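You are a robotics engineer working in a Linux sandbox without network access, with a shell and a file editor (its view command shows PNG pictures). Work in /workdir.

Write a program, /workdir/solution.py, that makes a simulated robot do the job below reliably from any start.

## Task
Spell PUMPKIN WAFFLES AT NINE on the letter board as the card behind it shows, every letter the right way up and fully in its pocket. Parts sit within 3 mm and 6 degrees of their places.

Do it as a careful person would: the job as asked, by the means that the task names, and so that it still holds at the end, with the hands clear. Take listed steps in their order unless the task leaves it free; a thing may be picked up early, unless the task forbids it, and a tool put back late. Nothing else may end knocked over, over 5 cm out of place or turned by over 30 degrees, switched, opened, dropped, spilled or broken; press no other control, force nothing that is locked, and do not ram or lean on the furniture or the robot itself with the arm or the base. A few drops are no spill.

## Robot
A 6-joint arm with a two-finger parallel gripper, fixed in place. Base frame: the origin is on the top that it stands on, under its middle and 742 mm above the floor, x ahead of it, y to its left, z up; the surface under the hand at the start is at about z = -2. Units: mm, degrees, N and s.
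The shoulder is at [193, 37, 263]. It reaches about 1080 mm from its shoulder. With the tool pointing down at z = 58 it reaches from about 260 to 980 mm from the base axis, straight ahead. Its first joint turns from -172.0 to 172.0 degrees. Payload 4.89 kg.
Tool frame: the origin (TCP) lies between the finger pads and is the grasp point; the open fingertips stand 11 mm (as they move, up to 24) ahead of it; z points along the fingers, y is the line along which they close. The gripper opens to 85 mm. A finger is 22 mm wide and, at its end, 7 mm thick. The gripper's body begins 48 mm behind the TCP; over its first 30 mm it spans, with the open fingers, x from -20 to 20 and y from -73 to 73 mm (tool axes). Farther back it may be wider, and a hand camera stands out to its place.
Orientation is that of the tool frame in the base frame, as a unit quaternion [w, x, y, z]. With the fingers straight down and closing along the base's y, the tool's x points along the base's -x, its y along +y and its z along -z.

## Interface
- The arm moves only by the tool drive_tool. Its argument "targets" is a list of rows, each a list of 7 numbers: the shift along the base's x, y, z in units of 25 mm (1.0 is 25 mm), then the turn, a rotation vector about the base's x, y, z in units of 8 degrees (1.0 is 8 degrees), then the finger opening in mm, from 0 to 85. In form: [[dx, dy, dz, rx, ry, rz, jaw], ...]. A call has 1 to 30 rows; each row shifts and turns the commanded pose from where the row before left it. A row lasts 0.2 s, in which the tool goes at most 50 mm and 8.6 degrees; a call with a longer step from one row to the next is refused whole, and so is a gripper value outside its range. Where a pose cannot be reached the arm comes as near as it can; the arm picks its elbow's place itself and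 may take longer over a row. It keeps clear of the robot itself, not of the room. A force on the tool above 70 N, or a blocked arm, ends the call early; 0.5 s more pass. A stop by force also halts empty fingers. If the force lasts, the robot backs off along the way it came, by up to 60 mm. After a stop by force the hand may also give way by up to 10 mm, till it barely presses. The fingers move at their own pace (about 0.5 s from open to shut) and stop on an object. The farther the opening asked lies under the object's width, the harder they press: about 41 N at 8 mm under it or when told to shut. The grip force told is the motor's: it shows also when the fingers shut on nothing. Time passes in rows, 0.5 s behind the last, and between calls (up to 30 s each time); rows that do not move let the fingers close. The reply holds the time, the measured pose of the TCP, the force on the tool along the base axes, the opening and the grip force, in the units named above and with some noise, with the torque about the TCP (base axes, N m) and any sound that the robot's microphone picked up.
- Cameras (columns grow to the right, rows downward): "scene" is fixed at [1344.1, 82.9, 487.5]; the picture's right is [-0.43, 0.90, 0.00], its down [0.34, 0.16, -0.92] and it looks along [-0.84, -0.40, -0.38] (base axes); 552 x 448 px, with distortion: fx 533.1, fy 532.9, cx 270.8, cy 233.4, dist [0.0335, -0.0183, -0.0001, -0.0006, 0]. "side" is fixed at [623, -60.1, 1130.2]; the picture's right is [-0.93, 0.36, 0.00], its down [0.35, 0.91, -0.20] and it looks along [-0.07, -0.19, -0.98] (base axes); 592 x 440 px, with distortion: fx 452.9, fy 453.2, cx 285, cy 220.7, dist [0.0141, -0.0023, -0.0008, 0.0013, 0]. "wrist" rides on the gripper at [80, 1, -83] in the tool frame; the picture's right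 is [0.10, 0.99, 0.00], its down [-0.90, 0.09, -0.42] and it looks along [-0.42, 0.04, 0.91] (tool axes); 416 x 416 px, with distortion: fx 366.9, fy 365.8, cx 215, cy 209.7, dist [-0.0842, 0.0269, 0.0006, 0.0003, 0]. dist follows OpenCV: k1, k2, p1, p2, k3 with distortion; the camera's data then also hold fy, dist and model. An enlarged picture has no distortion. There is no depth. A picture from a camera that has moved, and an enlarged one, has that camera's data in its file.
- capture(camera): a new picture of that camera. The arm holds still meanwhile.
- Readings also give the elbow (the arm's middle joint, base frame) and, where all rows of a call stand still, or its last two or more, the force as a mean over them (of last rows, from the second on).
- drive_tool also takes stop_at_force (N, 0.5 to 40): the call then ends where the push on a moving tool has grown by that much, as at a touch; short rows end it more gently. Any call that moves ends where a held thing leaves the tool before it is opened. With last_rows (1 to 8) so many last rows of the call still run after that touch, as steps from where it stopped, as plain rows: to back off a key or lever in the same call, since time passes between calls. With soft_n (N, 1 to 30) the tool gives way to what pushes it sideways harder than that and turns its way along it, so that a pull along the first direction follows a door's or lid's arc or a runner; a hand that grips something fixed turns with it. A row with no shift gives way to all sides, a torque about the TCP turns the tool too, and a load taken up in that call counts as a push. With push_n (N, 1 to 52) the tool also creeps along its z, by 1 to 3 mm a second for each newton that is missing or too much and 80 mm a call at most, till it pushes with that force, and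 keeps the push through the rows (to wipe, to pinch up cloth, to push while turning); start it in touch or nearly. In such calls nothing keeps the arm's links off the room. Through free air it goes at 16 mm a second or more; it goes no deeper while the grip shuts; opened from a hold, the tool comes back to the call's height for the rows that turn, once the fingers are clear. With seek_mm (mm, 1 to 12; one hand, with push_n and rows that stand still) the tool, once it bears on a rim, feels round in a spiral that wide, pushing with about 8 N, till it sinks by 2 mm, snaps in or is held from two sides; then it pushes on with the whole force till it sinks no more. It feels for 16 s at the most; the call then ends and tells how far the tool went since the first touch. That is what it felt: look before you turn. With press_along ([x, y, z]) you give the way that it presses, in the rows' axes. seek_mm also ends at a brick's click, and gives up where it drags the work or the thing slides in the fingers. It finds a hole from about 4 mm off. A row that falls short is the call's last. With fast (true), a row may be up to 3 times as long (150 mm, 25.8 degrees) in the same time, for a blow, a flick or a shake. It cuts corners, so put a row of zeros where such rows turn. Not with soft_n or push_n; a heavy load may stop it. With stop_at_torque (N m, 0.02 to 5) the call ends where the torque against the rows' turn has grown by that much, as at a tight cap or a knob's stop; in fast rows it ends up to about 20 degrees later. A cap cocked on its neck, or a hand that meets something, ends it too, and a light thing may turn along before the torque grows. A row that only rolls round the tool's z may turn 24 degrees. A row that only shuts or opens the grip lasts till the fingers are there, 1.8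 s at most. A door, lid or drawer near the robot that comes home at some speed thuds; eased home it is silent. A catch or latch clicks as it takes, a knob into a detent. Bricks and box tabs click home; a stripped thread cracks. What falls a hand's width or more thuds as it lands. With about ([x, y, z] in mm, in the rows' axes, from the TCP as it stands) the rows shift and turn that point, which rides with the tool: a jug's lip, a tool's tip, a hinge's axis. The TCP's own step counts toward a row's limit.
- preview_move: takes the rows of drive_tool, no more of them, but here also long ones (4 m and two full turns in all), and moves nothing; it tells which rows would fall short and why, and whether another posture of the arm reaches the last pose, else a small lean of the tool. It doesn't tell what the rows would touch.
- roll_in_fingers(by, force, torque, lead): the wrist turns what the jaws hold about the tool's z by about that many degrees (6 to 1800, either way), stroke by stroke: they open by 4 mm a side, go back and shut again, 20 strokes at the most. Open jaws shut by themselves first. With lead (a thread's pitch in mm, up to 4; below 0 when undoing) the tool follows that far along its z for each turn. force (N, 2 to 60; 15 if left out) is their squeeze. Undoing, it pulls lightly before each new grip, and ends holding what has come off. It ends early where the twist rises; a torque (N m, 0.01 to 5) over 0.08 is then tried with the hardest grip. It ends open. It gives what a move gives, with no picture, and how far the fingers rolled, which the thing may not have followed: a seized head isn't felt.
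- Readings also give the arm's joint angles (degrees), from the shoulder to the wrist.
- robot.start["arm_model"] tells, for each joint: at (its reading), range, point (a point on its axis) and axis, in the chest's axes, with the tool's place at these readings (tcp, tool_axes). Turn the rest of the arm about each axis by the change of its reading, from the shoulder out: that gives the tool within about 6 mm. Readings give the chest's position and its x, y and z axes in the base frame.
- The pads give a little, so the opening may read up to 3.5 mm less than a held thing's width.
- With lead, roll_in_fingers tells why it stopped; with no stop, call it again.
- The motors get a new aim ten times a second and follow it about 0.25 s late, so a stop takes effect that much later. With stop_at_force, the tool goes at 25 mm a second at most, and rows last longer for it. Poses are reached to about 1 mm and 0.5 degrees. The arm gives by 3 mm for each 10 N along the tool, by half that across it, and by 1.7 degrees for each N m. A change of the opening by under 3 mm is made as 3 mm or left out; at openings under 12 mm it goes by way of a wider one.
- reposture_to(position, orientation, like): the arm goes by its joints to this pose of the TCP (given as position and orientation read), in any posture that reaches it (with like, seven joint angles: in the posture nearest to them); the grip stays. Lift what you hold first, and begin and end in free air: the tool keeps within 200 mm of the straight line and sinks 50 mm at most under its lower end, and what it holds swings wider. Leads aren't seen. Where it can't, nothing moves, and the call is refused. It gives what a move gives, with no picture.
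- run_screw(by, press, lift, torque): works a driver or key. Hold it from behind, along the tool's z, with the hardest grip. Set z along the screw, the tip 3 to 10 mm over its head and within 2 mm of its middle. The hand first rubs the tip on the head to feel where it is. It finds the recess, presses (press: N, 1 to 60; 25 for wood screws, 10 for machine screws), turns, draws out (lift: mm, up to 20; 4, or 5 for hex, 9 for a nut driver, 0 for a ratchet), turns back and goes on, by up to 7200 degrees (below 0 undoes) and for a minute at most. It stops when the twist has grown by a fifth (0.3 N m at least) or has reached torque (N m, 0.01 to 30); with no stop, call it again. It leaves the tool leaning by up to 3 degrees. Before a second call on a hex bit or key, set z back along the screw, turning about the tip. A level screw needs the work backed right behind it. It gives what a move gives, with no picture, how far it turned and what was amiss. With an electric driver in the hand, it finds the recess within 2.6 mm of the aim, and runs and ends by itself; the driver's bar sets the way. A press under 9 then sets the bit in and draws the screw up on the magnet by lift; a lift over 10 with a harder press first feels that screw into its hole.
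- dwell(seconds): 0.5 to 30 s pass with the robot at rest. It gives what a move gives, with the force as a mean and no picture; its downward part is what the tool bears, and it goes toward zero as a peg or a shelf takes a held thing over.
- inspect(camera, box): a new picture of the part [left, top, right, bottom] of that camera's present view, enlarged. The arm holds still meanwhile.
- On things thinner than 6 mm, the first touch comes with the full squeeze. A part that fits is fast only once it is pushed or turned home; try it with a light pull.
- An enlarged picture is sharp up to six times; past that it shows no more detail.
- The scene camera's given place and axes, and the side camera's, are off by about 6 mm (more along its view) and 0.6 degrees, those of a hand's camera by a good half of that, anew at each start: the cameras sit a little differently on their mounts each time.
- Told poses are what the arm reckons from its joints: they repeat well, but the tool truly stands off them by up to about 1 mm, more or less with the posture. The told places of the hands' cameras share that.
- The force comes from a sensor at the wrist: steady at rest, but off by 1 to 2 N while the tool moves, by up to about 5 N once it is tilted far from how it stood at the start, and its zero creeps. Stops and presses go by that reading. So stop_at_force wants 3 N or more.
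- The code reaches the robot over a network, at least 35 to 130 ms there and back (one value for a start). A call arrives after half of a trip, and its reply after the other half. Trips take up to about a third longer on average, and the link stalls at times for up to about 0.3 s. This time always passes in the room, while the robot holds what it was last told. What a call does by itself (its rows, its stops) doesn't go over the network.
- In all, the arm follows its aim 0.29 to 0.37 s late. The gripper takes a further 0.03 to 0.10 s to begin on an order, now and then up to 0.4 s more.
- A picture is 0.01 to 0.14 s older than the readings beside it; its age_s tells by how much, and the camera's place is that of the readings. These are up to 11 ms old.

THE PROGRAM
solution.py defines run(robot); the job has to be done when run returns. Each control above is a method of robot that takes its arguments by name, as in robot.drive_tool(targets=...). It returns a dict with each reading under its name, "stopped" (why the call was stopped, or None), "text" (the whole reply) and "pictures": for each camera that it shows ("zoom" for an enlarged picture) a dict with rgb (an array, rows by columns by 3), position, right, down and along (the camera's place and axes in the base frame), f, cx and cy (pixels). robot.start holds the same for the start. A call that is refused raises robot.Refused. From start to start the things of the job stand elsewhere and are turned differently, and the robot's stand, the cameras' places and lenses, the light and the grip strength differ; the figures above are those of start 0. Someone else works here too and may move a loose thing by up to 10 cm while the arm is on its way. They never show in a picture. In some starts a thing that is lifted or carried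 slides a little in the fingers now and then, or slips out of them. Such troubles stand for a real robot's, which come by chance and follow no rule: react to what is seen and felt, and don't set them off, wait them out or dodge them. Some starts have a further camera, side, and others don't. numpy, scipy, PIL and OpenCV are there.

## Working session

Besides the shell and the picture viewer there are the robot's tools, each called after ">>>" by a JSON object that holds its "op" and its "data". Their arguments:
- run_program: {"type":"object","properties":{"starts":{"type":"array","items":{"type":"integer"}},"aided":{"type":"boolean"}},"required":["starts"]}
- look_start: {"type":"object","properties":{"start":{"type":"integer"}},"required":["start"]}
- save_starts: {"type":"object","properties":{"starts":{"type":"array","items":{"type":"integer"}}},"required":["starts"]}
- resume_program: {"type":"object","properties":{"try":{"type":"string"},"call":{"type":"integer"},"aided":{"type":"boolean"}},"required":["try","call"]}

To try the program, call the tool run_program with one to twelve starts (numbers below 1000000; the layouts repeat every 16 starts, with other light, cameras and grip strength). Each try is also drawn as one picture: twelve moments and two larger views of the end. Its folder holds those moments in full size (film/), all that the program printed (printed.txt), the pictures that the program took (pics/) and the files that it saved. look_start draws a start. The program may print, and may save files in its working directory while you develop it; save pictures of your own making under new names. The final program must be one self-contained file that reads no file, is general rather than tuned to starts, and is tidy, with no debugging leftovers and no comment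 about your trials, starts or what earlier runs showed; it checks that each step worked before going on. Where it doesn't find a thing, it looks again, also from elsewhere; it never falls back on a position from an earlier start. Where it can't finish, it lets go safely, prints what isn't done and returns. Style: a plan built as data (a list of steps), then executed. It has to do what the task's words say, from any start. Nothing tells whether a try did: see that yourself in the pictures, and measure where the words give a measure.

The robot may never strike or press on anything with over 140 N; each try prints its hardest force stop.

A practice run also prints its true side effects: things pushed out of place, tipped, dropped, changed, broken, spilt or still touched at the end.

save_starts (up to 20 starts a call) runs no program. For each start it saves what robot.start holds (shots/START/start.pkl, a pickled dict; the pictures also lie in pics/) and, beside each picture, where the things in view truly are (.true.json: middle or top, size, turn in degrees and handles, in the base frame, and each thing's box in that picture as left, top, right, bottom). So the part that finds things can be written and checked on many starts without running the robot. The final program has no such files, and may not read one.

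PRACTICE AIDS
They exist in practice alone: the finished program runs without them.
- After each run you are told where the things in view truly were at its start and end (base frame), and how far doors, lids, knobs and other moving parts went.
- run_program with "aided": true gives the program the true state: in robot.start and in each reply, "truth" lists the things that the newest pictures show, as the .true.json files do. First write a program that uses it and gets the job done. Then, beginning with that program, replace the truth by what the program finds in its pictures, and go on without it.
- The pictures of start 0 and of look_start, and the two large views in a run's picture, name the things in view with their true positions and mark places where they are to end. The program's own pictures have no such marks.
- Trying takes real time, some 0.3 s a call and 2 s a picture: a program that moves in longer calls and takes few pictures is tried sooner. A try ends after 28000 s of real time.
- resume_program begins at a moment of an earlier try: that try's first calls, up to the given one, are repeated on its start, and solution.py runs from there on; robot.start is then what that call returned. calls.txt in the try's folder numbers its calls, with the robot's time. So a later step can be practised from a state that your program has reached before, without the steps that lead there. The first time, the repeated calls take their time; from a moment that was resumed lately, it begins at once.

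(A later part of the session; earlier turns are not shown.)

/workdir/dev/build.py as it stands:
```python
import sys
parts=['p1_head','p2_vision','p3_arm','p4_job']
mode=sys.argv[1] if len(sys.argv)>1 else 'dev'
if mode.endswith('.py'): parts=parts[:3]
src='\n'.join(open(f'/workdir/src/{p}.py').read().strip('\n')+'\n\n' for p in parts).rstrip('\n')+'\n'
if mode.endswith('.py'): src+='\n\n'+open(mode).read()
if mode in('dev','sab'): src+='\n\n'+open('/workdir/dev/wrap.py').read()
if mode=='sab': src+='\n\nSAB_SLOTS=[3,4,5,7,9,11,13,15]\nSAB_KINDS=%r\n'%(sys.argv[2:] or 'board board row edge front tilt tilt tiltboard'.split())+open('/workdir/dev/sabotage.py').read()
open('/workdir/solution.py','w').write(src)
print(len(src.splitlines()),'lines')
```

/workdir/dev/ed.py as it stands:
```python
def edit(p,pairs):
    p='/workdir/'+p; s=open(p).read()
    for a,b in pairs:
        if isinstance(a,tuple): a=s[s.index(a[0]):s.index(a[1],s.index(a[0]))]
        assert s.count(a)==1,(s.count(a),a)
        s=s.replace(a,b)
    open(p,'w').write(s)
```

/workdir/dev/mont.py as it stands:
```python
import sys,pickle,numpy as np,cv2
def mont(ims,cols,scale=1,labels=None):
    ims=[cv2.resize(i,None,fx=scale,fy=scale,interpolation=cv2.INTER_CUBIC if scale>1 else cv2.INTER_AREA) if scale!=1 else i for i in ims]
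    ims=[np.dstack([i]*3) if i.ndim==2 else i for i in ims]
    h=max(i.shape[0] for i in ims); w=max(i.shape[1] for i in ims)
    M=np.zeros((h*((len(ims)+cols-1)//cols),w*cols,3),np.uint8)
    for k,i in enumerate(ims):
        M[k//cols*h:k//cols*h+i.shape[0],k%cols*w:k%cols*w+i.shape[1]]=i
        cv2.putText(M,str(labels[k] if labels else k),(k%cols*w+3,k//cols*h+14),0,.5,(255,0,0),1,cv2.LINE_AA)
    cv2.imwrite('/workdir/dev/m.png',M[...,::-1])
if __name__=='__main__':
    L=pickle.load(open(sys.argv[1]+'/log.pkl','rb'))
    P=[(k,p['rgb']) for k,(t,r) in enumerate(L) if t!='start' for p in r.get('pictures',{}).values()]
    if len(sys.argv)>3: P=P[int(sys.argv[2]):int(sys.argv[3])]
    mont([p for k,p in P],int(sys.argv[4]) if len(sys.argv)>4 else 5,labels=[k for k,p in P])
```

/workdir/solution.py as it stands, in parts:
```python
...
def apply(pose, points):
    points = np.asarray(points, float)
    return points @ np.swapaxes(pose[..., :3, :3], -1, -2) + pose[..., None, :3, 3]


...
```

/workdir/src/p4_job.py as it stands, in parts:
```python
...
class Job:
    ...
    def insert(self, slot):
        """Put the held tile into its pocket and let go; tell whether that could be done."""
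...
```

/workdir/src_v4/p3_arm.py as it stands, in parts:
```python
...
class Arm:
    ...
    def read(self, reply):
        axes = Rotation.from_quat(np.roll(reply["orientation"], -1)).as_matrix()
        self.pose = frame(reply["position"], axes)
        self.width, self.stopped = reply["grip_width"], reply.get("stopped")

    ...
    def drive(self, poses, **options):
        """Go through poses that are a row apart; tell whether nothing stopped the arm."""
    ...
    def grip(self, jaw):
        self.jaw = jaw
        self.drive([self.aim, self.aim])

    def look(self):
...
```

```bash
cd /workdir && grep -H "reply: stopped" runs/0*/trace.txt | grep -v ": touch\|left the\|lost\|slip" | cut -c1-260 | head; python3 - <<'E'
import glob,cv2,sys
sys.path.insert(0,'dev')
from mont import mont
ims=[];lab=[]
for d in sorted(glob.glob('runs/025_*')):
    P=sorted(glob.glob(d+'/pics/*wrist.png'))
    ims.append(cv2.imread(P[-1])[...,::-1]); lab.append(d[-3:]+' '+P[-1][-13:-10])
mont(ims,4,0.9,lab)
E
```

```text
runs/009_start0/trace.txt:[56]    reply: stopped in row 8: the force on the tool changed by as much as was asked; the commanded pose now lies on the row's line, as far along as the tool got {} F [0.2, -1.6, 1.3] w 39.9 t 105.4
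runs/009_start0/trace.txt:[72]    reply: stopped in row 11: the force on the tool changed by as much as was asked; the commanded pose now lies on the row's line, as far along as the tool got {} F [0.2, -0.4, 0.9] w 39.9 t 134.9
runs/009_start0/trace.txt:[85]    reply: stopped in row 4: the force on the tool changed by as much as was asked; the commanded pose now lies on the row's line, as far along as the tool got {} F [-0.4, -1.0, 1.1] w 39.9 t 153.0
runs/009_start0/trace.txt:[91]    reply: stopped in row 4: the force on the tool changed by as much as was asked; the commanded pose now lies on the row's line, as far along as the tool got {} F [-0.2, -0.8, 0.8] w 39.9 t 160.5
runs/009_start0/trace.txt:[92]    reply: stopped in row 3: it sank and bears again, or is held from two sides; the commanded pose is now the measured one {} F [-0.2, -0.9, 1.2] w 39.9 t 163.3
runs/009_start0/trace.txt:[106]    reply: stopped in row 3: the force on the tool changed by as much as was asked; the commanded pose now lies on the row's line, as far along as the tool got {} F [0.0, -1.0, 1.3] w 39.9 t 184.4
runs/009_start0/trace.txt:[112]    reply: stopped in row 4: the force on the tool changed by as much as was asked; the commanded pose now lies on the row's line, as far along as the tool got {} F [-0.4, -0.8, 1.0] w 39.9 t 192.1
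runs/009_start0/trace.txt:[113]    reply: stopped in row 3: it sank and bears again, or is held from two sides; the commanded pose is now the measured one {} F [0.1, -0.6, 2.1] w 39.9 t 194.6
runs/009_start0/trace.txt:[126]    reply: stopped in row 10: the force on the tool changed by as much as was asked; the commanded pose now lies on the row's line, as far along as the tool got {} F [0.6, 0.6, 0.5] w 39.9 t 214.9
runs/009_start0/trace.txt:[139]    reply: stopped in row 4: the force on the tool changed by as much as was asked; the commanded pose now lies on the row's line, as far along as the tool got {} F [-0.6, -0.9, 1.4] w 39.9 t 233.4
```

View /workdir/dev/m.png

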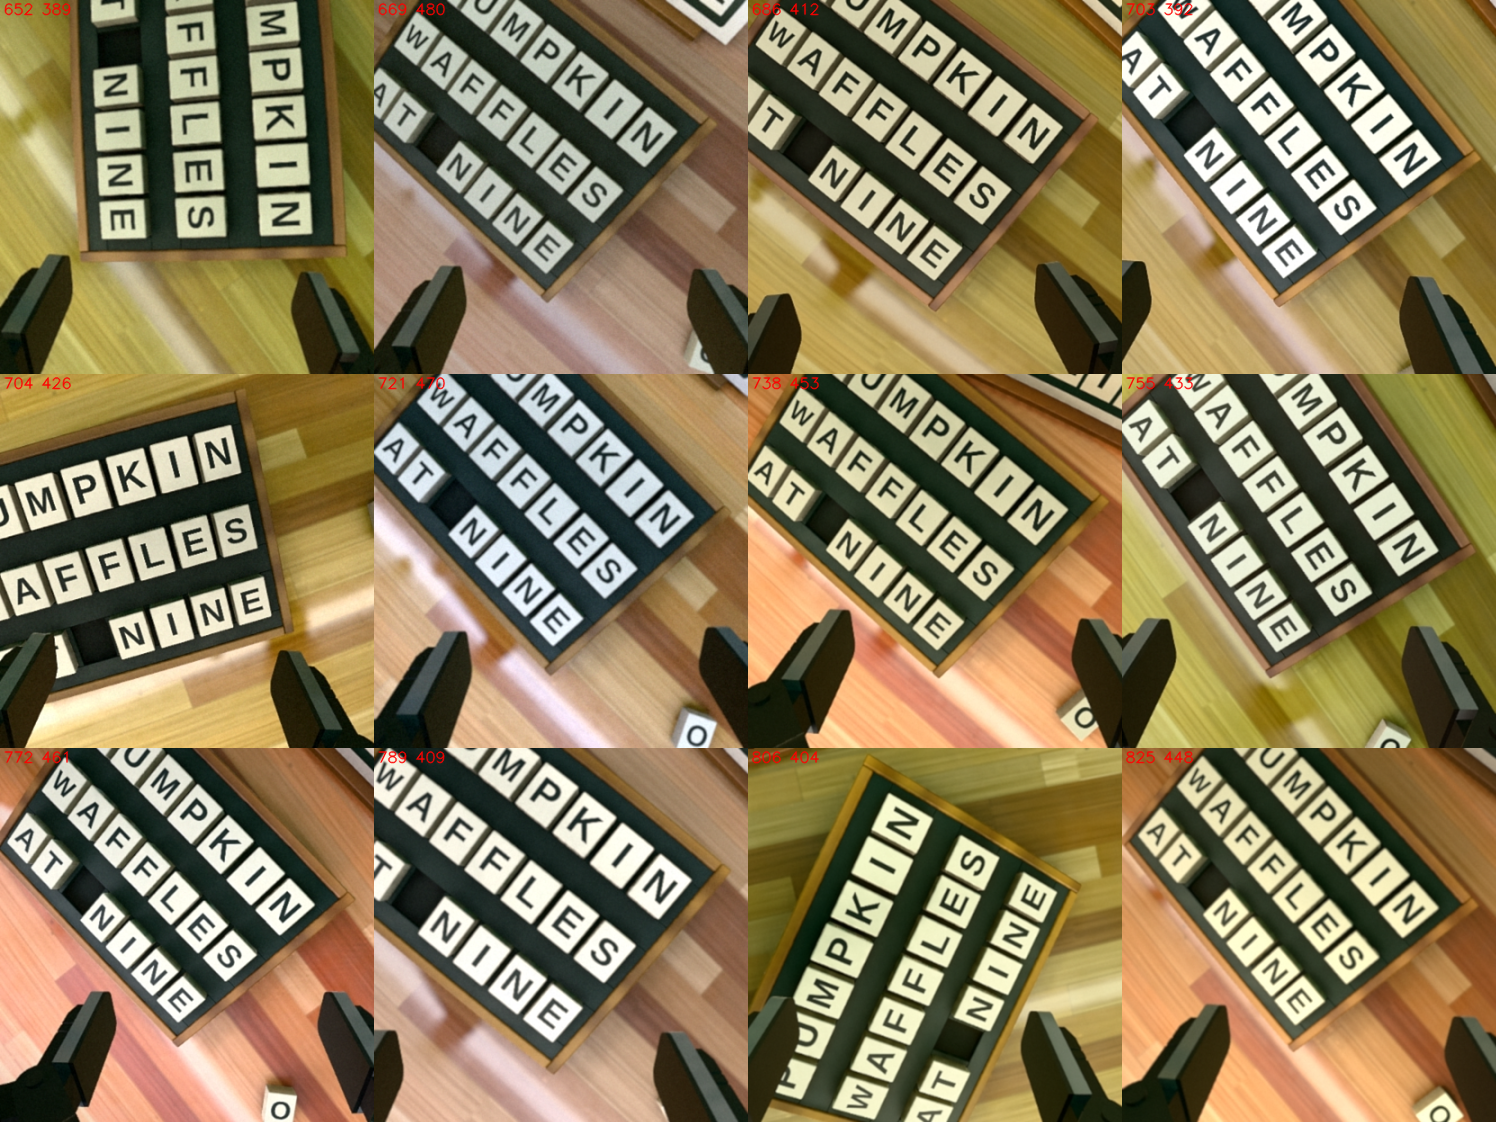

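```bash
cd /workdir && grep -n "reply: stopped" runs/01[3-9]*/trace.txt runs/02*/trace.txt | grep -v ": touch\|as much as was asked" | sed 's/.*reply: stopped in row [0-9]*: //' | cut -c1-70 | sort | uniq -c | sort -rn | head; grep -B4 -A5 "reply: stopped.*\(70\|limit\|too high\|above\) " runs/01[3-9]*/trace.txt runs/02*/trace.txt | grep -v "note\|STEP" | cut -c6-250 | head -40
python3 - <<'E'
L=[l.split() for l in open('/workdir/runs/025_start703/calls.txt') if l[0].isdigit()]
t=0;s=''
for n,x,_,k in L:
    d=float(x)-t;t=float(x)
    s+=(f' {d:.1f}' if k=='drive_tool' else f' |{n}' if k=='capture' else ' Z')
print(s[s.index('|49'):])
E
```

```text
     23 the held thing left the tool; the commanded pose is now the measured o
      1 the force on the tool passed its limit at 70 N (the readings are from 
019_start12/trace.txt-[378] best_grasp F at [338.61  46.15   2.12] -56 cost 8.0 jaw 56.0 tilt 10
019_start12/trace.txt-[380] best_grasp F at [338.46  46.27   2.12] -56 cost 7.9 jaw 56.0 tilt 10
019_start12/trace.txt:[384]    reply: stopped in row 1: the force on the tool passed its limit at 70 N (the readings are from after the stop); the commanded pose is now the measured one {} F [0.5, 0.7, -0.3] w 40.0 t 730.2
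019_start12/trace.txt-[384] take None
019_start12/trace.txt-[386] measure_held True slid [ 0.86  0.64  0.22 -0.06  1.1   0.11] at [-2.28  0.04 23.93] score 0.97 sup 1.00
019_start12/trace.txt-[386] track support 0.88 n 294 moved [-0.26 -0.12  0.    0.07]
019_start12/trace.txt-[388]    lowered [-0.4  -0.54 10.5 ]
019_start12/trace.txt-[389]    lowered [ 0.09 -0.44  0.47]
|49 1.8 1.7 1.4 1.9 5.9 |55 1.4 1.7 2.2 1.3 1.8 |61 4.1 |63 1.7 1.7 1.4 1.9 4.5 |69 1.3 1.5 2.4 1.3 1.8 |75 2.4 |77 1.9 1.7 1.6 1.9 6.1 |83 1.5 1.5 2.2 1.3 1.8 |89 3.6 |91 1.6 1.7 1.4 1.9 5.9 |97 1.5 1.5 1.7 1.0 1.9 |103 3.4 |105 1.9 1.7 1.2 1.9 3.0 |111 1.8 1.5 1.6 1.3 2.1 |117 4.4 |119 Z 2.0 1.7 1.4 1.9 3.9 |126 1.5 1.5 1.7 1.2 1.9 |132 3.6 |134 Z 2.1 1.6 1.3 1.9 4.4 |141 1.5 1.5 1.6 1.3 2.0 |147 5.2 |149 1.9 1.6 1.5 1.8 5.3 |155 1.3 1.4 1.7 1.6 1.9 |161 4.1 |163 1.9 1.7 1.5 1.8 3.8 |169 1.5 1.4 1.7 1.2 1.9 |175 4.1 |177 2.0 1.6 1.5 1.9 3.5 |183 1.5 1.7 1.7 1.2 1.9 |189 3.9 |191 1.9 1.6 1.4 1.8 3.5 |197 1.4 1.4 1.7 1.2 1.9 |203 2.7 |205 1.8 1.7 1.5 1.8 2.3 |211 1.3 1.6 1.7 1.2 1.9 |217 2.7 |219 2.0 1.7 1.3 1.8 2.1 |225 1.5 1.7 1.7 1.2 1.9 |231 4.6 |233 2.0 1.6 1.3 1.9 5.0 |239 1.3 1.4 1.7 1.3 1.8 |245 5.0 |247 1.6 1.7 1.5 1.8 4.9 |253 1.3 1.7 1.7 1.2 1.9 |259 3.9 |261 1.7 1.7 1.5 1.8 3.5 |267 1.5 1.4 1.7 1.2 1.9 |273 5.4 |275 Z 2.0 1.6 1.3 1.8 5.3 |282 1.5 1.4 1.7 1.3 1.8 |288 3.5 |290 Z 1.8 1.7 1.5 1.8 3.5 |297 1.3 1.4 1.7 1.2 1.9 |303 4.1 |305 Z 1.7 1.7 1.2 1.9 3.7 |312 3.1 2.5 1.7 1.8 6.1 |318 Z 1.7 1.7 1.6 1.9 5.7 |325 1.5 1.7 1.6 1.3 1.9 |331 3.5 |333 1.9 1.7 1.4 1.9 2.9 |339 1.5 1.5 1.6 1.3 1.9 |345 2.3 |347 2.0 |349 2.0
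```

```bash
cd /workdir/dev && python3 - <<'E'
from ed import edit
edit('src/p3_arm.py', [
('''        self.jaw = jaw
        self.drive([self.aim, self.aim])
''','''        """Move the fingers, going on after a passing stop."""
        self.jaw = jaw
        if not self.drive([self.aim, self.aim]):
            self.drive([self.aim, self.aim])
''')])
E
cd .. && python3 dev/build.py final && awk 'length>100' solution.py | wc -l && python3 -m py_compile solution.py && grep -c "^$" solution.py && python3 - <<'E'
import re
s=open('/workdir/solution.py').read()
print(len(re.findall(r'\n{4,}',s)), [m for m in re.findall(r'(?i)\b(trial|debug|todo|start \d+|run \d+)\b',s)])
E
```

```text
1787 lines
0
295
0 []
```

>>> {"op": "run_program", "data": {"starts": [839,856,874,891,2012,3021,4030,5039,6048,7057,8067,9076]}}

```text
start 839: the program ran to its end; ended at 720 s after 427 calls; force stops 0; side effects: none; picture: runs/026_start839/film.png
truly, at the start (base frame, mm): letter p tile middle [942.0, -185.0, 5.0], turned -31.0 degrees; letter u tile middle [367.0, -56.0, 5.0], turned 60.0 degrees; letter m tile middle [525.0, 47.0, 5.0], turned -150.0 degrees; letter p tile middle [697.0, -634.0, 5.0], turned 0.0 degrees; letter k tile middle [1005.0, -289.0, 5.0], turned 113.0 degrees; letter i tile middle [306.0, -151.0, 5.0], turned 115.0 degrees; letter n tile middle [313.0, 155.0, 5.0], turned -42.0 degrees; letter w tile middle [437.0, -534.0, 5.0], turned 27.0 degrees; letter a tile middle [901.0, -412.0, 5.0], turned 91.0 degrees; letter f tile middle [462.0, -413.0, 5.0], turned -125.0 degrees; letter f tile middle [746.0, -403.0, 5.0], turned 145.0 degrees; letter l tile middle [283.0, 230.0, 5.0], turned -129.0 degrees; letter e tile middle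 [605.0, -433.0, 5.0], turned -10.0 degrees; letter s tile middle [772.0, -545.0, 5.0], turned 9.0 degrees; letter a tile middle [383.0, 88.0, 5.0], turned -25.0 degrees; letter t tile middle [647.0, -527.0, 5.0], turned -22.0 degrees
truly, at the end (base frame, mm): letter p tile middle [597.0, -149.0, 62.0], turned -42.0 degrees; letter u tile middle [540.0, -99.0, 62.0], turned -41.0 degrees; letter m tile middle [568.0, -124.0, 62.0], turned -42.0 degrees; letter p tile middle [511.0, -74.0, 62.0], turned -41.0 degrees; letter k tile middle [625.0, -175.0, 62.0], turned -41.0 degrees; letter i tile middle [539.0, -273.0, 35.0], turned -41.0 degrees; letter n tile middle [682.0, -225.0, 62.0], turned -41.0 degrees; letter w tile middle [468.0, -123.0, 48.0], turned -41.0 degrees; letter a tile middle [424.0, -172.0, 35.0], turned -41.0 degrees; letter f tile middle [525.0, -174.0, 48.0], turned -41.0 degrees; letter f tile middle [553.0, -199.0, 48.0], turned -41.0 degrees; letter l tile middle [582.0, -224.0, 49.0], turned -42.0 degrees; letter e tile middle [610.0, -249.0, 48.0], turned -41.0 degrees; letter s tile middle [638.0, -274.0, 48.0], turned -41.0 degrees; letter a tile middle [496.0, -148.0, 48.0], turned -41.0 degrees; letter t tile middle [453.0, -198.0, 35.0], turned -41.0 degrees
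Done.

start 856: the program ran to its end; ended at 664 s after 374 calls; force stops 0; side effects: none; picture: runs/026_start856/film.png
truly, at the start (base frame, mm): letter p tile middle [392.0, 221.0, 4.0], turned 101.0 degrees; letter u tile middle [332.0, -327.0, 4.0], turned 83.0 degrees; letter m tile middle [300.0, 163.0, 4.0], turned -126.0 degrees; letter p tile middle [653.0, -454.0, 4.0], turned 37.0 degrees; letter k tile middle [667.0, -514.0, 4.0], turned 100.0 degrees; letter i tile middle [869.0, -546.0, 4.0], turned 60.0 degrees; letter n tile middle [409.0, 49.0, 4.0], turned 148.0 degrees; letter w tile middle [592.0, -10.0, 4.0], turned -118.0 degrees; letter a tile middle [844.0, -359.0, 4.0], turned 174.0 degrees; letter f tile middle [758.0, -651.0, 4.0], turned 152.0 degrees; letter f tile middle [771.0, -338.0, 4.0], turned 174.0 degrees; letter l tile middle [444.0, -349.0, 4.0], turned -94.0 degrees; letter e tile middle [341.0, -183.0, 4.0], turned -156.0 degrees; letter s tile middle [908.0, -302.0, 4.0], turned -119.0 degrees; letter a tile middle [299.0, -104.0, 4.0], turned -50.0 degrees; letter t tile middle [524.0, 46.0, 4.0], turned -44.0 degrees
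truly, at the end (base frame, mm): letter p tile middle [605.0, -154.0, 62.0], turned -30.0 degrees; letter u tile middle [540.0, -116.0, 62.0], turned -30.0 degrees; letter m tile middle [572.0, -135.0, 62.0], turned -30.0 degrees; letter p tile middle [507.0, -97.0, 62.0], turned -30.0 degrees; letter k tile middle [638.0, -173.0, 62.0], turned -30.0 degrees; letter i tile middle [573.0, -287.0, 34.0], turned -30.0 degrees; letter n tile middle [704.0, -211.0, 62.0], turned -30.0 degrees; letter w tile middle [474.0, -154.0, 48.0], turned -30.0 degrees; letter a tile middle [506.0, -172.0, 48.0], turned -30.0 degrees; letter f tile middle [572.0, -211.0, 48.0], turned -30.0 degrees; letter f tile middle [540.0, -192.0, 48.0], turned -30.0 degrees; letter l tile middle [605.0, -230.0, 48.0], turned -30.0 degrees; letter e tile middle [638.0, -249.0, 48.0], turned -30.0 degrees; letter s tile middle [671.0, -267.0, 48.0], turned -30.0 degrees; letter a tile middle [441.0, -210.0, 34.0], turned -30.0 degrees; letter t tile middle [473.0, -229.0, 34.0], turned -30.0 degrees
Setback in 'put I in row 1, pocket 6': the fingers did not get hold of its tile
Done.

start 874: the program ran to its end; ended at 662 s after 379 calls; force stops 0; side effects: none; picture: runs/026_start874/film.png
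truly, at the start (base frame, mm): letter p tile middle [213.0, 219.0, 5.0], turned -49.0 degrees; letter u tile middle [475.0, -427.0, 5.0], turned 27.0 degrees; letter m tile middle [827.0, -272.0, 5.0], turned 146.0 degrees; letter p tile middle [523.0, 276.0, 5.0], turned -76.0 degrees; letter k tile middle [827.0, -508.0, 5.0], turned 142.0 degrees; letter i tile middle [409.0, 183.0, 5.0], turned 162.0 degrees; letter n tile middle [800.0, -175.0, 5.0], turned -42.0 degrees; letter w tile middle [714.0, -42.0, 5.0], turned 68.0 degrees; letter a tile middle [819.0, -414.0, 5.0], turned 97.0 degrees; letter f tile middle [896.0, -48.0, 5.0], turned -131.0 degrees; letter f tile middle [640.0, -216.0, 5.0], turned 110.0 degrees; letter l tile middle [551.0, -372.0, 5.0], turned -144.0 degrees; letter e tile middle [628.0, -485.0, 5.0], turned -23.0 degrees; letter s tile middle [732.0, -194.0, 5.0], turned 134.0 degrees; letter a tile middle [329.0, 188.0, 5.0], turned 131.0 degrees; letter t tile middle [298.0, -194.0, 5.0], turned 103.0 degrees
truly, at the end (base frame, mm): letter p tile middle [561.0, -11.0, 63.0], turned -47.0 degrees; letter u tile middle [509.0, 45.0, 63.0], turned -47.0 degrees; letter m tile middle [535.0, 16.0, 63.0], turned -47.0 degrees; letter p tile middle [483.0, 72.0, 63.0], turned -47.0 degrees; letter k tile middle [587.0, -39.0, 63.0], turned -47.0 degrees; letter i tile middle [613.0, -66.0, 63.0], turned -47.0 degrees; letter n tile middle [639.0, -94.0, 63.0], turned -47.0 degrees; letter w tile middle [435.0, 27.0, 49.0], turned -47.0 degrees; letter a tile middle [387.0, -17.0, 35.0], turned -47.0 degrees; letter f tile middle [513.0, -56.0, 49.0], turned -47.0 degrees; letter f tile middle [487.0, -28.0, 49.0], turned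 -47.0 degrees; letter l tile middle [539.0, -84.0, 49.0], turned -47.0 degrees; letter e tile middle [565.0, -111.0, 49.0], turned -47.0 degrees; letter s tile middle [591.0, -139.0, 49.0], turned -47.0 degrees; letter a tile middle [461.0, 0.0, 49.0], turned -47.0 degrees; letter t tile middle [413.0, -45.0, 35.0], turned -47.0 degrees
Setback in 'put M in row 1, pocket 3': the fingers did not get hold of its tile
Setback in 'put N in row 1, pocket 7': the N slipped out of the fingers
Done.

start 891: the program ran to its end; ended at 931 s after 499 calls; force stops 0; side effects: none; picture: runs/026_start891/film.png
truly, at the start (base frame, mm): letter p tile middle [366.0, 171.0, 6.0], turned 115.0 degrees; letter u tile middle [557.0, 30.0, 6.0], turned 143.0 degrees; letter m tile middle [853.0, -477.0, 6.0], turned -173.0 degrees; letter p tile middle [331.0, -57.0, 6.0], turned -147.0 degrees; letter k tile middle [874.0, -366.0, 6.0], turned -61.0 degrees; letter i tile middle [514.0, -468.0, 6.0], turned -129.0 degrees; letter n tile middle [684.0, -443.0, 6.0], turned 58.0 degrees; letter w tile middle [919.0, -238.0, 6.0], turned -43.0 degrees; letter a tile middle [705.0, -545.0, 6.0], turned 70.0 degrees; letter f tile middle [796.0, -607.0, 6.0], turned -168.0 degrees; letter f tile middle [488.0, 125.0, 6.0], turned -33.0 degrees; letter l tile middle [976.0, -375.0, 6.0], turned -88.0 degrees; letter e tile middle [281.0, -302.0, 6.0], turned 96.0 degrees; letter s tile middle [914.0, -132.0, 6.0], turned -90.0 degrees; letter a tile middle [749.0, -137.0, 6.0], turned -24.0 degrees; letter t tile middle [733.0, -378.0, 6.0], turned -169.0 degrees
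truly, at the end (base frame, mm): letter p tile middle [559.0, -82.0, 63.0], turned -56.0 degrees; letter u tile middle [581.0, -113.0, 63.0], turned -56.0 degrees; letter m tile middle [602.0, -145.0, 63.0], turned -56.0 degrees; letter p tile middle [623.0, -176.0, 63.0], turned -56.0 degrees; letter k tile middle [644.0, -208.0, 63.0], turned -56.0 degrees; letter i tile middle [665.0, -239.0, 63.0], turned -56.0 degrees; letter n tile middle [687.0, -271.0, 63.0], turned -56.0 degrees; letter w tile middle [505.0, -118.0, 49.0], turned -56.0 degrees; letter a tile middle [451.0, -155.0, 36.0], turned -56.0 degrees; letter f tile middle [569.0, -213.0, 49.0], turned -56.0 degrees; letter f tile middle [547.0, -181.0, 49.0], turned -56.0 degrees; letter l tile middle [590.0, -244.0, 49.0], turned -56.0 degrees; letter e tile middle [578.0, -344.0, 36.0], turned -56.0 degrees; letter s tile middle [633.0, -307.0, 49.0], turned -56.0 degrees; letter a tile middle [526.0, -150.0, 49.0], turned -56.0 degrees; letter t tile middle [472.0, -186.0, 36.0], turned -56.0 degrees
Setback in 'put M in row 1, pocket 3': the M slipped out of the fingers
Setback in 'put A in row 3, pocket 1': the A slipped out of the fingers
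Setback in 'put A in row 3, pocket 1': the A slipped out of the fingers
Done.

start 2012: the program ran to its end; ended at 584 s after 345 calls; force stops 0; side effects: none; picture: runs/026_start2012/film.png
truly, at the start (base frame, mm): letter p tile middle [496.0, 112.0, 3.0], turned -66.0 degrees; letter u tile middle [775.0, -224.0, 3.0], turned -59.0 degrees; letter m tile middle [719.0, -418.0, 3.0], turned 166.0 degrees; letter p tile middle [385.0, -325.0, 3.0], turned -131.0 degrees; letter k tile middle [443.0, 175.0, 3.0], turned -146.0 degrees; letter i tile middle [397.0, 82.0, 3.0], turned 84.0 degrees; letter n tile middle [755.0, -684.0, 3.0], turned 151.0 degrees; letter w tile middle [626.0, -454.0, 3.0], turned -42.0 degrees; letter a tile middle [370.0, 170.0, 3.0], turned -79.0 degrees; letter f tile middle [438.0, -499.0, 3.0], turned -176.0 degrees; letter f tile middle [338.0, 46.0, 3.0], turned -57.0 degrees; letter l tile middle [358.0, -147.0, 3.0], turned -112.0 degrees; letter e tile middle [862.0, -425.0, 3.0], turned 34.0 degrees; letter s tile middle [926.0, -432.0, 3.0], turned 27.0 degrees; letter a tile middle [334.0, -262.0, 3.0], turned 28.0 degrees; letter t tile middle [291.0, 102.0, 3.0], turned 148.0 degrees
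truly, at the end (base frame, mm): letter p tile middle [598.0, -129.0, 60.0], turned -82.0 degrees; letter u tile middle [603.0, -167.0, 60.0], turned -82.0 degrees; letter m tile middle [608.0, -204.0, 60.0], turned -82.0 degrees; letter p tile middle [613.0, -241.0, 60.0], turned -82.0 degrees; letter k tile middle [618.0, -280.0, 60.0], turned -82.0 degrees; letter i tile middle [623.0, -316.0, 60.0], turned -82.0 degrees; letter n tile middle [493.0, -335.0, 33.0], turned -82.0 degrees; letter w tile middle [532.0, -137.0, 47.0], turned -82.0 degrees; letter a tile middle [468.0, -146.0, 33.0], turned -83.0 degrees; letter f tile middle [543.0, -213.0, 47.0], turned -82.0 degrees; letter f tile middle [548.0, -251.0, 47.0], turned -82.0 degrees; letter l tile middle [553.0, -288.0, 47.0], turned -82.0 degrees; letter e tile middle [498.0, -372.0, 33.0], turned -82.0 degrees; letter s tile middle [563.0, -364.0, 47.0], turned -82.0 degrees; letter a tile middle [538.0, -175.0, 47.0], turned -82.0 degrees; letter t tile middle [473.0, -184.0, 33.0], turned -82.0 degrees
Done.

start 3021: the program ran to its end; ended at 1126 s after 594 calls; force stops 0; side effects: none; picture: runs/026_start3021/film.png
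truly, at the start (base frame, mm): letter p tile middle [527.0, -313.0, 6.0], turned 156.0 degrees; letter u tile middle [421.0, 275.0, 6.0], turned 146.0 degrees; letter m tile middle [685.0, -296.0, 6.0], turned -29.0 degrees; letter p tile middle [912.0, -397.0, 6.0], turned -108.0 degrees; letter k tile middle [361.0, -196.0, 6.0], turned -146.0 degrees; letter i tile middle [613.0, -346.0, 6.0], turned 87.0 degrees; letter n tile middle [707.0, -387.0, 6.0], turned 159.0 degrees; letter w tile middle [414.0, 135.0, 6.0], turned 98.0 degrees; letter a tile middle [370.0, 321.0, 6.0], turned -163.0 degrees; letter f tile middle [474.0, 166.0, 6.0], turned 89.0 degrees; letter f tile middle [832.0, -114.0, 6.0], turned 144.0 degrees; letter l tile middle [270.0, 132.0, 6.0], turned 178.0 degrees; letter e tile middle [848.0, -236.0, 6.0], turned 65.0 degrees; letter s tile middle [612.0, -508.0, 6.0], turned 129.0 degrees; letter a tile middle [913.0, -260.0, 6.0], turned -154.0 degrees; letter t tile middle [341.0, 75.0, 6.0], turned -122.0 degrees
truly, at the end (base frame, mm): letter p tile middle [502.0, 49.0, 64.0], turned -41.0 degrees; letter u tile middle [530.0, 24.0, 64.0], turned -41.0 degrees; letter m tile middle [558.0, -1.0, 64.0], turned -41.0 degrees; letter p tile middle [587.0, -27.0, 64.0], turned -41.0 degrees; letter k tile middle [615.0, -52.0, 64.0], turned -41.0 degrees; letter i tile middle [645.0, -77.0, 64.0], turned -41.0 degrees; letter n tile middle [500.0, -125.0, 36.0], turned -41.0 degrees; letter w tile middle [458.0, -1.0, 50.0], turned -41.0 degrees; letter a tile middle [415.0, -49.0, 36.0], turned -41.0 degrees; letter f tile middle [544.0, -76.0, 50.0], turned -41.0 degrees; letter f tile middle [515.0, -51.0, 50.0], turned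 -41.0 degrees; letter l tile middle [572.0, -101.0, 50.0], turned -41.0 degrees; letter e tile middle [601.0, -126.0, 50.0], turned -41.0 degrees; letter s tile middle [630.0, -151.0, 50.0], turned -41.0 degrees; letter a tile middle [487.0, -25.0, 50.0], turned -41.0 degrees; letter t tile middle [443.0, -74.0, 36.0], turned -41.0 degrees
Setback in 'put I in row 1, pocket 6': the I slipped out of the fingers
Setback in 'put A in row 2, pocket 2': the A slipped out of the fingers
Setback in 'put S in row 2, pocket 7': the S slipped out of the fingers
Setback in 'put N in row 3, pocket 6': the N slipped out of the fingers
Done.

start 4030: the program ran to its end; ended at 649 s after 377 calls; force stops 0; side effects: none; picture: runs/026_start4030/film.png
truly, at the start (base frame, mm): letter p tile middle [504.0, 135.0, 5.0], turned 3.0 degrees; letter u tile middle [974.0, -375.0, 5.0], turned 33.0 degrees; letter m tile middle [869.0, -422.0, 5.0], turned 45.0 degrees; letter p tile middle [761.0, -616.0, 5.0], turned 104.0 degrees; letter k tile middle [660.0, -78.0, 5.0], turned -86.0 degrees; letter i tile middle [415.0, 220.0, 5.0], turned 6.0 degrees; letter n tile middle [572.0, -443.0, 5.0], turned 85.0 degrees; letter w tile middle [966.0, -477.0, 5.0], turned -149.0 degrees; letter a tile middle [363.0, 33.0, 5.0], turned -74.0 degrees; letter f tile middle [650.0, -363.0, 5.0], turned 124.0 degrees; letter f tile middle [826.0, -247.0, 5.0], turned 117.0 degrees; letter l tile middle [475.0, -457.0, 5.0], turned 133.0 degrees; letter e tile middle [559.0, 175.0, 5.0], turned -141.0 degrees; letter s tile middle [280.0, 223.0, 5.0], turned -54.0 degrees; letter a tile middle [253.0, 74.0, 5.0], turned -172.0 degrees; letter t tile middle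 [400.0, -49.0, 5.0], turned -82.0 degrees
truly, at the end (base frame, mm): letter p tile middle [505.0, -74.0, 62.0], turned -45.0 degrees; letter u tile middle [532.0, -101.0, 62.0], turned -45.0 degrees; letter m tile middle [558.0, -127.0, 62.0], turned -45.0 degrees; letter p tile middle [585.0, -154.0, 62.0], turned -45.0 degrees; letter k tile middle [612.0, -180.0, 62.0], turned -45.0 degrees; letter i tile middle [520.0, -273.0, 35.0], turned -45.0 degrees; letter n tile middle [666.0, -233.0, 62.0], turned -45.0 degrees; letter w tile middle [458.0, -120.0, 49.0], turned -45.0 degrees; letter a tile middle [485.0, -147.0, 49.0], turned -45.0 degrees; letter f tile middle [539.0, -200.0, 49.0], turned -45.0 degrees; letter f tile middle [512.0, -174.0, 49.0], turned -45.0 degrees; letter l tile middle [567.0, -227.0, 49.0], turned -45.0 degrees; letter e tile middle [574.0, -327.0, 35.0], turned -45.0 degrees; letter s tile middle [621.0, -281.0, 49.0], turned -45.0 degrees; letter a tile middle [412.0, -167.0, 35.0], turned -45.0 degrees; letter t tile middle [439.0, -194.0, 35.0], turned -45.0 degrees
Done.

start 5039: the program ran to its end; ended at 708 s after 403 calls; force stops 0; side effects: none; picture: runs/026_start5039/film.png
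truly, at the start (base frame, mm): letter p tile middle [366.0, 313.0, 0.0], turned 137.0 degrees; letter u tile middle [476.0, 146.0, 0.0], turned -145.0 degrees; letter m tile middle [362.0, 46.0, 0.0], turned 126.0 degrees; letter p tile middle [516.0, 255.0, 0.0], turned 141.0 degrees; letter k tile middle [924.0, -247.0, 0.0], turned -91.0 degrees; letter i tile middle [288.0, -77.0, 0.0], turned 33.0 degrees; letter n tile middle [289.0, 181.0, 0.0], turned 93.0 degrees; letter w tile middle [559.0, 93.0, 0.0], turned 93.0 degrees; letter a tile middle [954.0, -325.0, 0.0], turned 176.0 degrees; letter f tile middle [514.0, -593.0, 0.0], turned 38.0 degrees; letter f tile middle [740.0, -538.0, 0.0], turned 1.0 degrees; letter l tile middle [304.0, -201.0, 0.0], turned -92.0 degrees; letter e tile middle [668.0, -328.0, 0.0], turned -74.0 degrees; letter s tile middle [255.0, 260.0, 0.0], turned 8.0 degrees; letter a tile middle [813.0, -375.0, 0.0], turned 39.0 degrees; letter t tile middle [388.0, -244.0, 0.0], turned 38.0 degrees
truly, at the end (base frame, mm): letter p tile middle [554.0, -98.0, 57.0], turned -48.0 degrees; letter u tile middle [503.0, -41.0, 57.0], turned -48.0 degrees; letter m tile middle [528.0, -69.0, 57.0], turned -48.0 degrees; letter p tile middle [477.0, -13.0, 57.0], turned -48.0 degrees; letter k tile middle [580.0, -126.0, 57.0], turned -47.0 degrees; letter i tile middle [483.0, -213.0, 30.0], turned -48.0 degrees; letter n tile middle [457.0, -186.0, 30.0], turned -48.0 degrees; letter w tile middle [429.0, -58.0, 43.0], turned -48.0 degrees; letter a tile middle [380.0, -101.0, 30.0], turned -48.0 degrees; letter f tile middle [506.0, -141.0, 43.0], turned -48.0 degrees; letter f tile middle [480.0, -112.0, 44.0], turned -47.0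 degrees; letter l tile middle [531.0, -169.0, 43.0], turned -48.0 degrees; letter e tile middle [556.0, -197.0, 43.0], turned -48.0 degrees; letter s tile middle [582.0, -225.0, 43.0], turned -48.0 degrees; letter a tile middle [455.0, -84.0, 44.0], turned -48.0 degrees; letter t tile middle [406.0, -129.0, 30.0], turned -48.0 degrees
Setback in 'put A in row 2, pocket 2': the A slipped out of the fingers
Setback in 'put I in row 3, pocket 5': the fingers did not get hold of its tile
Done.

start 6048: the program ran to its end; ended at 675 s after 379 calls; force stops 0; side effects: none; picture: runs/026_start6048/film.png
truly, at the start (base frame, mm): letter p tile middle [810.0, -227.0, 7.0], turned 83.0 degrees; letter u tile middle [348.0, -514.0, 7.0], turned -58.0 degrees; letter m tile middle [354.0, -78.0, 7.0], turned -111.0 degrees; letter p tile middle [264.0, -178.0, 7.0], turned 111.0 degrees; letter k tile middle [462.0, -201.0, 7.0], turned -170.0 degrees; letter i tile middle [421.0, -530.0, 7.0], turned -57.0 degrees; letter n tile middle [107.0, -436.0, 7.0], turned 53.0 degrees; letter w tile middle [182.0, -231.0, 7.0], turned 16.0 degrees; letter a tile middle [778.0, -362.0, 7.0], turned -67.0 degrees; letter f tile middle [719.0, -548.0, 7.0], turned -171.0 degrees; letter f tile middle [234.0, -380.0, 7.0], turned -5.0 degrees; letter l tile middle [675.0, -634.0, 7.0], turned -34.0 degrees; letter e tile middle [308.0, -323.0, 7.0], turned 73.0 degrees; letter s tile middle [116.0, -557.0, 7.0], turned -169.0 degrees; letter a tile middle [726.0, -453.0, 7.0], turned -83.0 degrees; letter t tile middle [170.0, -158.0, 7.0], turned -10.0 degrees
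truly, at the end (base frame, mm): letter p tile middle [600.0, -456.0, 64.0], turned 170.0 degrees; letter u tile middle [562.0, -449.0, 64.0], turned 170.0 degrees; letter m tile middle [524.0, -442.0, 64.0], turned 171.0 degrees; letter p tile middle [487.0, -436.0, 64.0], turned 170.0 degrees; letter k tile middle [449.0, -430.0, 64.0], turned 170.0 degrees; letter i tile middle [413.0, -423.0, 64.0], turned 170.0 degrees; letter n tile middle [434.0, -294.0, 36.0], turned 171.0 degrees; letter w tile middle [611.0, -391.0, 50.0], turned 170.0 degrees; letter a tile middle [622.0, -326.0, 36.0], turned 170.0 degrees; letter f tile middle [536.0, -378.0, 50.0], turned 170.0 degrees; letter f tile middle [498.0, -372.0, 50.0], turned 171.0 degrees; letter l tile middle [462.0, -365.0, 50.0], turned 170.0 degrees; letter e tile middle [398.0, -288.0, 36.0], turned 170.0 degrees; letter s tile middle [386.0, -352.0, 50.0], turned 170.0 degrees; letter a tile middle [573.0, -384.0, 50.0], turned 170.0 degrees; letter t tile middle [585.0, -320.0, 36.0], turned 170.0 degrees
Done.

start 7057: the program ran to its end; ended at 661 s after 380 calls; force stops 0; side effects: none; picture: runs/026_start7057/film.png
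truly, at the start (base frame, mm): letter p tile middle [784.0, -220.0, 2.0], turned -138.0 degrees; letter u tile middle [276.0, -63.0, 2.0], turned 24.0 degrees; letter m tile middle [870.0, -143.0, 2.0], turned -105.0 degrees; letter p tile middle [730.0, -522.0, 2.0], turned -81.0 degrees; letter k tile middle [786.0, -309.0, 2.0], turned -2.0 degrees; letter i tile middle [414.0, 182.0, 2.0], turned 41.0 degrees; letter n tile middle [566.0, 115.0, 2.0], turned -40.0 degrees; letter w tile middle [605.0, -429.0, 2.0], turned -164.0 degrees; letter a tile middle [493.0, -354.0, 2.0], turned 26.0 degrees; letter f tile middle [381.0, 66.0, 2.0], turned -60.0 degrees; letter f tile middle [950.0, -174.0, 2.0], turned 174.0 degrees; letter l tile middle [365.0, 301.0, 2.0], turned -20.0 degrees; letter e tile middle [850.0, -259.0, 2.0], turned -131.0 degrees; letter s tile middle [318.0, 227.0, 2.0], turned -35.0 degrees; letter a tile middle [336.0, 135.0, 2.0], turned -120.0 degrees; letter t tile middle [620.0, -508.0, 2.0], turned 51.0 degrees
truly, at the end (base frame, mm): letter p tile middle [600.0, -64.0, 60.0], turned -47.0 degrees; letter u tile middle [548.0, -8.0, 60.0], turned -46.0 degrees; letter m tile middle [573.0, -36.0, 60.0], turned -47.0 degrees; letter p tile middle [522.0, 19.0, 60.0], turned -47.0 degrees; letter k tile middle [625.0, -91.0, 60.0], turned -47.0 degrees; letter i tile middle [530.0, -181.0, 32.0], turned -47.0 degrees; letter n tile middle [557.0, -209.0, 32.0], turned -47.0 degrees; letter w tile middle [474.0, -26.0, 46.0], turned -47.0 degrees; letter a tile middle [500.0, -53.0, 46.0], turned -47.0 degrees; letter f tile middle [526.0, -81.0, 46.0], turned -47.0 degrees; letter f tile middle [552.0, -109.0, 46.0], turned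 -47.0 degrees; letter l tile middle [578.0, -137.0, 46.0], turned -47.0 degrees; letter e tile middle [604.0, -164.0, 46.0], turned -46.0 degrees; letter s tile middle [630.0, -191.0, 46.0], turned -47.0 degrees; letter a tile middle [426.0, -71.0, 32.0], turned -47.0 degrees; letter t tile middle [452.0, -98.0, 32.0], turned -47.0 degrees
Setback in 'put K in row 1, pocket 5': the K slipped out of the fingers
Done.

start 8067: the program ran to its end; ended at 667 s after 389 calls; force stops 0; side effects: none; picture: runs/026_start8067/film.png
truly, at the start (base frame, mm): letter p tile middle [102.0, -441.0, 1.0], turned 104.0 degrees; letter m tile middle [209.0, -241.0, 1.0], turned 16.0 degrees; letter p tile middle [940.0, -286.0, 1.0], turned 94.0 degrees; letter k tile middle [723.0, -52.0, 1.0], turned 153.0 degrees; letter i tile middle [343.0, -542.0, 1.0], turned -135.0 degrees; letter n tile middle [379.0, 20.0, 1.0], turned 122.0 degrees; letter w tile middle [637.0, -90.0, 1.0], turned -109.0 degrees; letter a tile middle [537.0, -76.0, 1.0], turned 37.0 degrees; letter f tile middle [183.0, -389.0, 1.0], turned -65.0 degrees; letter f tile middle [1069.0, -265.0, 1.0], turned 22.0 degrees; letter l tile middle [841.0, -501.0, 1.0], turned 35.0 degrees; letter e tile middle [612.0, -486.0, 1.0], turned -92.0 degrees; letter s tile middle [734.0, -423.0, 1.0], turned -111.0 degrees; letter a tile middle [347.0, -81.0, 1.0], turned 37.0 degrees; letter t tile middle [529.0, -458.0, 1.0], turned 3.0 degrees; letter n tile middle [908.0, -201.0, 1.0], turned -115.0 degrees
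truly, at the end (base frame, mm): letter p tile middle [604.0, -342.0, 59.0], turned -173.0 degrees; letter u tile middle [679.0, -333.0, 59.0], turned -174.0 degrees; letter m tile middle [642.0, -337.0, 59.0], turned -174.0 degrees; letter p tile middle [717.0, -328.0, 59.0], turned -174.0 degrees; letter k tile middle [565.0, -346.0, 59.0], turned -173.0 degrees; letter i tile middle [528.0, -350.0, 59.0], turned -173.0 degrees; letter n tile middle [589.0, -211.0, 31.0], turned -173.0 degrees; letter w tile middle [709.0, -263.0, 45.0], turned -173.0 degrees; letter a tile middle [672.0, -268.0, 45.0], turned -174.0 degrees; letter f tile middle [634.0, -272.0, 45.0], turned -174.0 degrees; letter f tile middle [596.0, -276.0, 45.0], turned -174.0 degrees; letter l tile middle [558.0, -281.0, 45.0], turned -174.0 degrees; letter e tile middle [476.0, -224.0, 31.0], turned -174.0 degrees; letter s tile middle [483.0, -289.0, 45.0], turned -174.0 degrees; letter a tile middle [702.0, -198.0, 31.0], turned -173.0 degrees; letter t tile middle [664.0, -202.0, 31.0], turned -173.0 degrees
Done.

start 9076: the program ran to its end; ended at 759 s after 413 calls; force stops 0; side effects: none; picture: runs/026_start9076/film.png
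truly, at the start (base frame, mm): letter p tile middle [508.0, -45.0, 2.0], turned 84.0 degrees; letter u tile middle [626.0, -646.0, 2.0], turned -69.0 degrees; letter m tile middle [540.0, -674.0, 2.0], turned 71.0 degrees; letter p tile middle [458.0, -784.0, 2.0], turned 96.0 degrees; letter k tile middle [409.0, -134.0, 2.0], turned -17.0 degrees; letter i tile middle [389.0, 14.0, 2.0], turned 160.0 degrees; letter n tile middle [291.0, -647.0, 2.0], turned 33.0 degrees; letter w tile middle [487.0, -615.0, 2.0], turned -48.0 degrees; letter a tile middle [225.0, -834.0, 2.0], turned 80.0 degrees; letter f tile middle [460.0, -946.0, 2.0], turned 121.0 degrees; letter f tile middle [214.0, -197.0, 2.0], turned -109.0 degrees; letter l tile middle [166.0, -634.0, 2.0], turned 164.0 degrees; letter e tile middle [586.0, -476.0, 2.0], turned -27.0 degrees; letter s tile middle [171.0, -305.0, 2.0], turned -74.0 degrees; letter a tile middle [502.0, -168.0, 2.0], turned 147.0 degrees; letter t tile middle [290.0, -837.0, 2.0], turned 101.0 degrees
truly, at the end (base frame, mm): letter p tile middle [461.0, -412.0, 59.0], turned -77.0 degrees; letter u tile middle [444.0, -338.0, 59.0], turned -76.0 degrees; letter m tile middle [453.0, -374.0, 60.0], turned -77.0 degrees; letter p tile middle [435.0, -301.0, 59.0], turned -76.0 degrees; letter k tile middle [470.0, -448.0, 59.0], turned -77.0 degrees; letter i tile middle [479.0, -486.0, 59.0], turned -77.0 degrees; letter n tile middle [487.0, -522.0, 59.0], turned -77.0 degrees; letter w tile middle [371.0, -315.0, 45.0], turned -77.0 degrees; letter a tile middle [380.0, -353.0, 45.0], turned -77.0 degrees; letter f tile middle [388.0, -389.0, 45.0], turned -77.0 degrees; letter f tile middle [398.0, -426.0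, 46.0], turned -77.0 degrees; letter l tile middle [406.0, -463.0, 46.0], turned -77.0 degrees; letter e tile middle [415.0, -500.0, 46.0], turned -77.0 degrees; letter s tile middle [424.0, -537.0, 46.0], turned -77.0 degrees; letter a tile middle [308.0, -331.0, 32.0], turned -77.0 degrees; letter t tile middle [316.0, -368.0, 32.0], turned -77.0 degrees
Done.
```

```bash
cd /workdir && cmp solution.py runs/026_start839/solution.py && python3 - <<'E'
import numpy as np,glob,cv2,sys
from scipy.spatial.transform import Rotation as R
D={839:(-41,"597 -149 62 540 -99 62 568 -124 62 511 -74 62 625 -175 62 539 -273 35 682 -225 62 468 -123 48 424 -172 35 525 -174 48 553 -199 48 582 -224 49 610 -249 48 638 -274 48 496 -148 48 453 -198 35"),
856:(-30,"605 -154 62 540 -116 62 572 -135 62 507 -97 62 638 -173 62 573 -287 34 704 -211 62 474 -154 48 506 -172 48 572 -211 48 540 -192 48 605 -230 48 638 -249 48 671 -267 48 441 -210 34 473 -229 34"),
874:(-47,"561 -11 63 509 45 63 535 16 63 483 72 63 587 -39 63 613 -66 63 639 -94 63 435 27 49 387 -17 35 513 -56 49 487 -28 49 539 -84 49 565 -111 49 591 -139 49 461 0 49 413 -45 35"),
891:(-56,"559 -82 63 581 -113 63 602 -145 63 623 -176 63 644 -208 63 665 -239 63 687 -271 63 505 -118 49 451 -155 36 569 -213 49 547 -181 49 590 -244 49 578 -344 36 633 -307 49 526 -150 49 472 -186 36"),
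2012:(-82,"598 -129 60 603 -167 60 608 -204 60 613 -241 60 618 -280 60 623 -316 60 493 -335 33 532 -137 47 468 -146 33 543 -213 47 548 -251 47 553 -288 47 498 -372 33 563 -364 47 538 -175 47 473 -184 33"),
3021:(-41,"502 49 64 530 24 64 558 -1 64 587 -27 64 615 -52 64 645 -77 64 500 -125 36 458 -1 50 415 -49 36 544 -76 50 515 -51 50 572 -101 50 601 -126 50 630 -151 50 487 -25 50 443 -74 36"),
4030:(-45,"505 -74 62 532 -101 62 558 -127 62 585 -154 62 612 -180 62 520 -273 35 666 -233 62 458 -120 49 485 -147 49 539 -200 49 512 -174 49 567 -227 49 574 -327 35 621 -281 49 412 -167 35 439 -194 35"),
5039:(-48,"554 -98 57 503 -41 57 528 -69 57 477 -13 57 580 -126 57 483 -213 30 457 -186 30 429 -58 43 380 -101 30 506 -141 43 480 -112 44 531 -169 43 556 -197 43 582 -225 43 455 -84 44 406 -129 30"),
6048:(170,"600 -456 64 562 -449 64 524 -442 64 487 -436 64 449 -430 64 413 -423 64 434 -294 36 611 -391 50 622 -326 36 536 -378 50 498 -372 50 462 -365 50 398 -288 36 386 -352 50 573 -384 50 585 -320 36"),
7057:(-47,"600 -64 60 548 -8 60 573 -36 60 522 19 60 625 -91 60 530 -181 32 557 -209 32 474 -26 46 500 -53 46 526 -81 46 552 -109 46 578 -137 46 604 -164 46 630 -191 46 426 -71 32 452 -98 32"),
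8067:(-173.5,"604 -342 59 679 -333 59 642 -337 59 717 -328 59 565 -346 59 528 -350 59 589 -211 31 709 -263 45 672 -268 45 634 -272 45 596 -276 45 558 -281 45 476 -224 31 483 -289 45 702 -198 31 664 -202 31"),
9076:(-77,"461 -412 59 444 -338 59 453 -374 60 435 -301 59 470 -448 59 479 -486 59 487 -522 59 371 -315 45 380 -353 45 388 -389 45 398 -426 46 406 -463 46 415 -500 46 424 -537 46 308 -331 32 316 -368 32")}
T=("PUMPKIN","WAFFLES","AT NINE")
for s,(h,t) in D.items():
    P=np.array(t.split(),float).reshape(-1,3); Q=R.from_euler('ZX',(h,12),degrees=True).inv().apply(P-P[1])
    c=np.round(Q[:,0]/38+1).astype(int); r=np.round(-Q[:,1]/67).astype(int); E=Q-np.c_[(c-1)*38,-67*r,0*r]; E-=E.mean(0)
    print(s,''.join(T[a][b] for a,b in zip(r,c))=='PUMPKINWAFFLESAT',len(set(zip(r,c))),'off %.1f height %.1f'%(np.linalg.norm(E,axis=1).max(),abs(E[:,2]).max()))
sys.path.insert(0,'dev')
from mont import mont
ds=sorted(glob.glob('runs/026_*'))
mont([cv2.imread(sorted(glob.glob(d+'/pics/*wrist.png'))[-1])[...,::-1] for d in ds],4,0.85,[d.split('start')[1] for d in ds])
E
```

```text
839 True 16 off 1.6 height 0.8
856 True 16 off 0.9 height 0.2
874 True 16 off 0.7 height 0.1
891 True 16 off 0.8 height 0.7
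2012 True 16 off 1.2 height 0.7
3021 True 16 off 1.4 height 0.3
4030 True 16 off 1.7 height 0.8
5039 True 16 off 1.5 height 0.7
6048 True 16 off 1.0 height 0.2
7057 True 16 off 1.2 height 0.3
8067 True 16 off 0.9 height 0.2
9076 True 16 off 1.2 height 0.6
```

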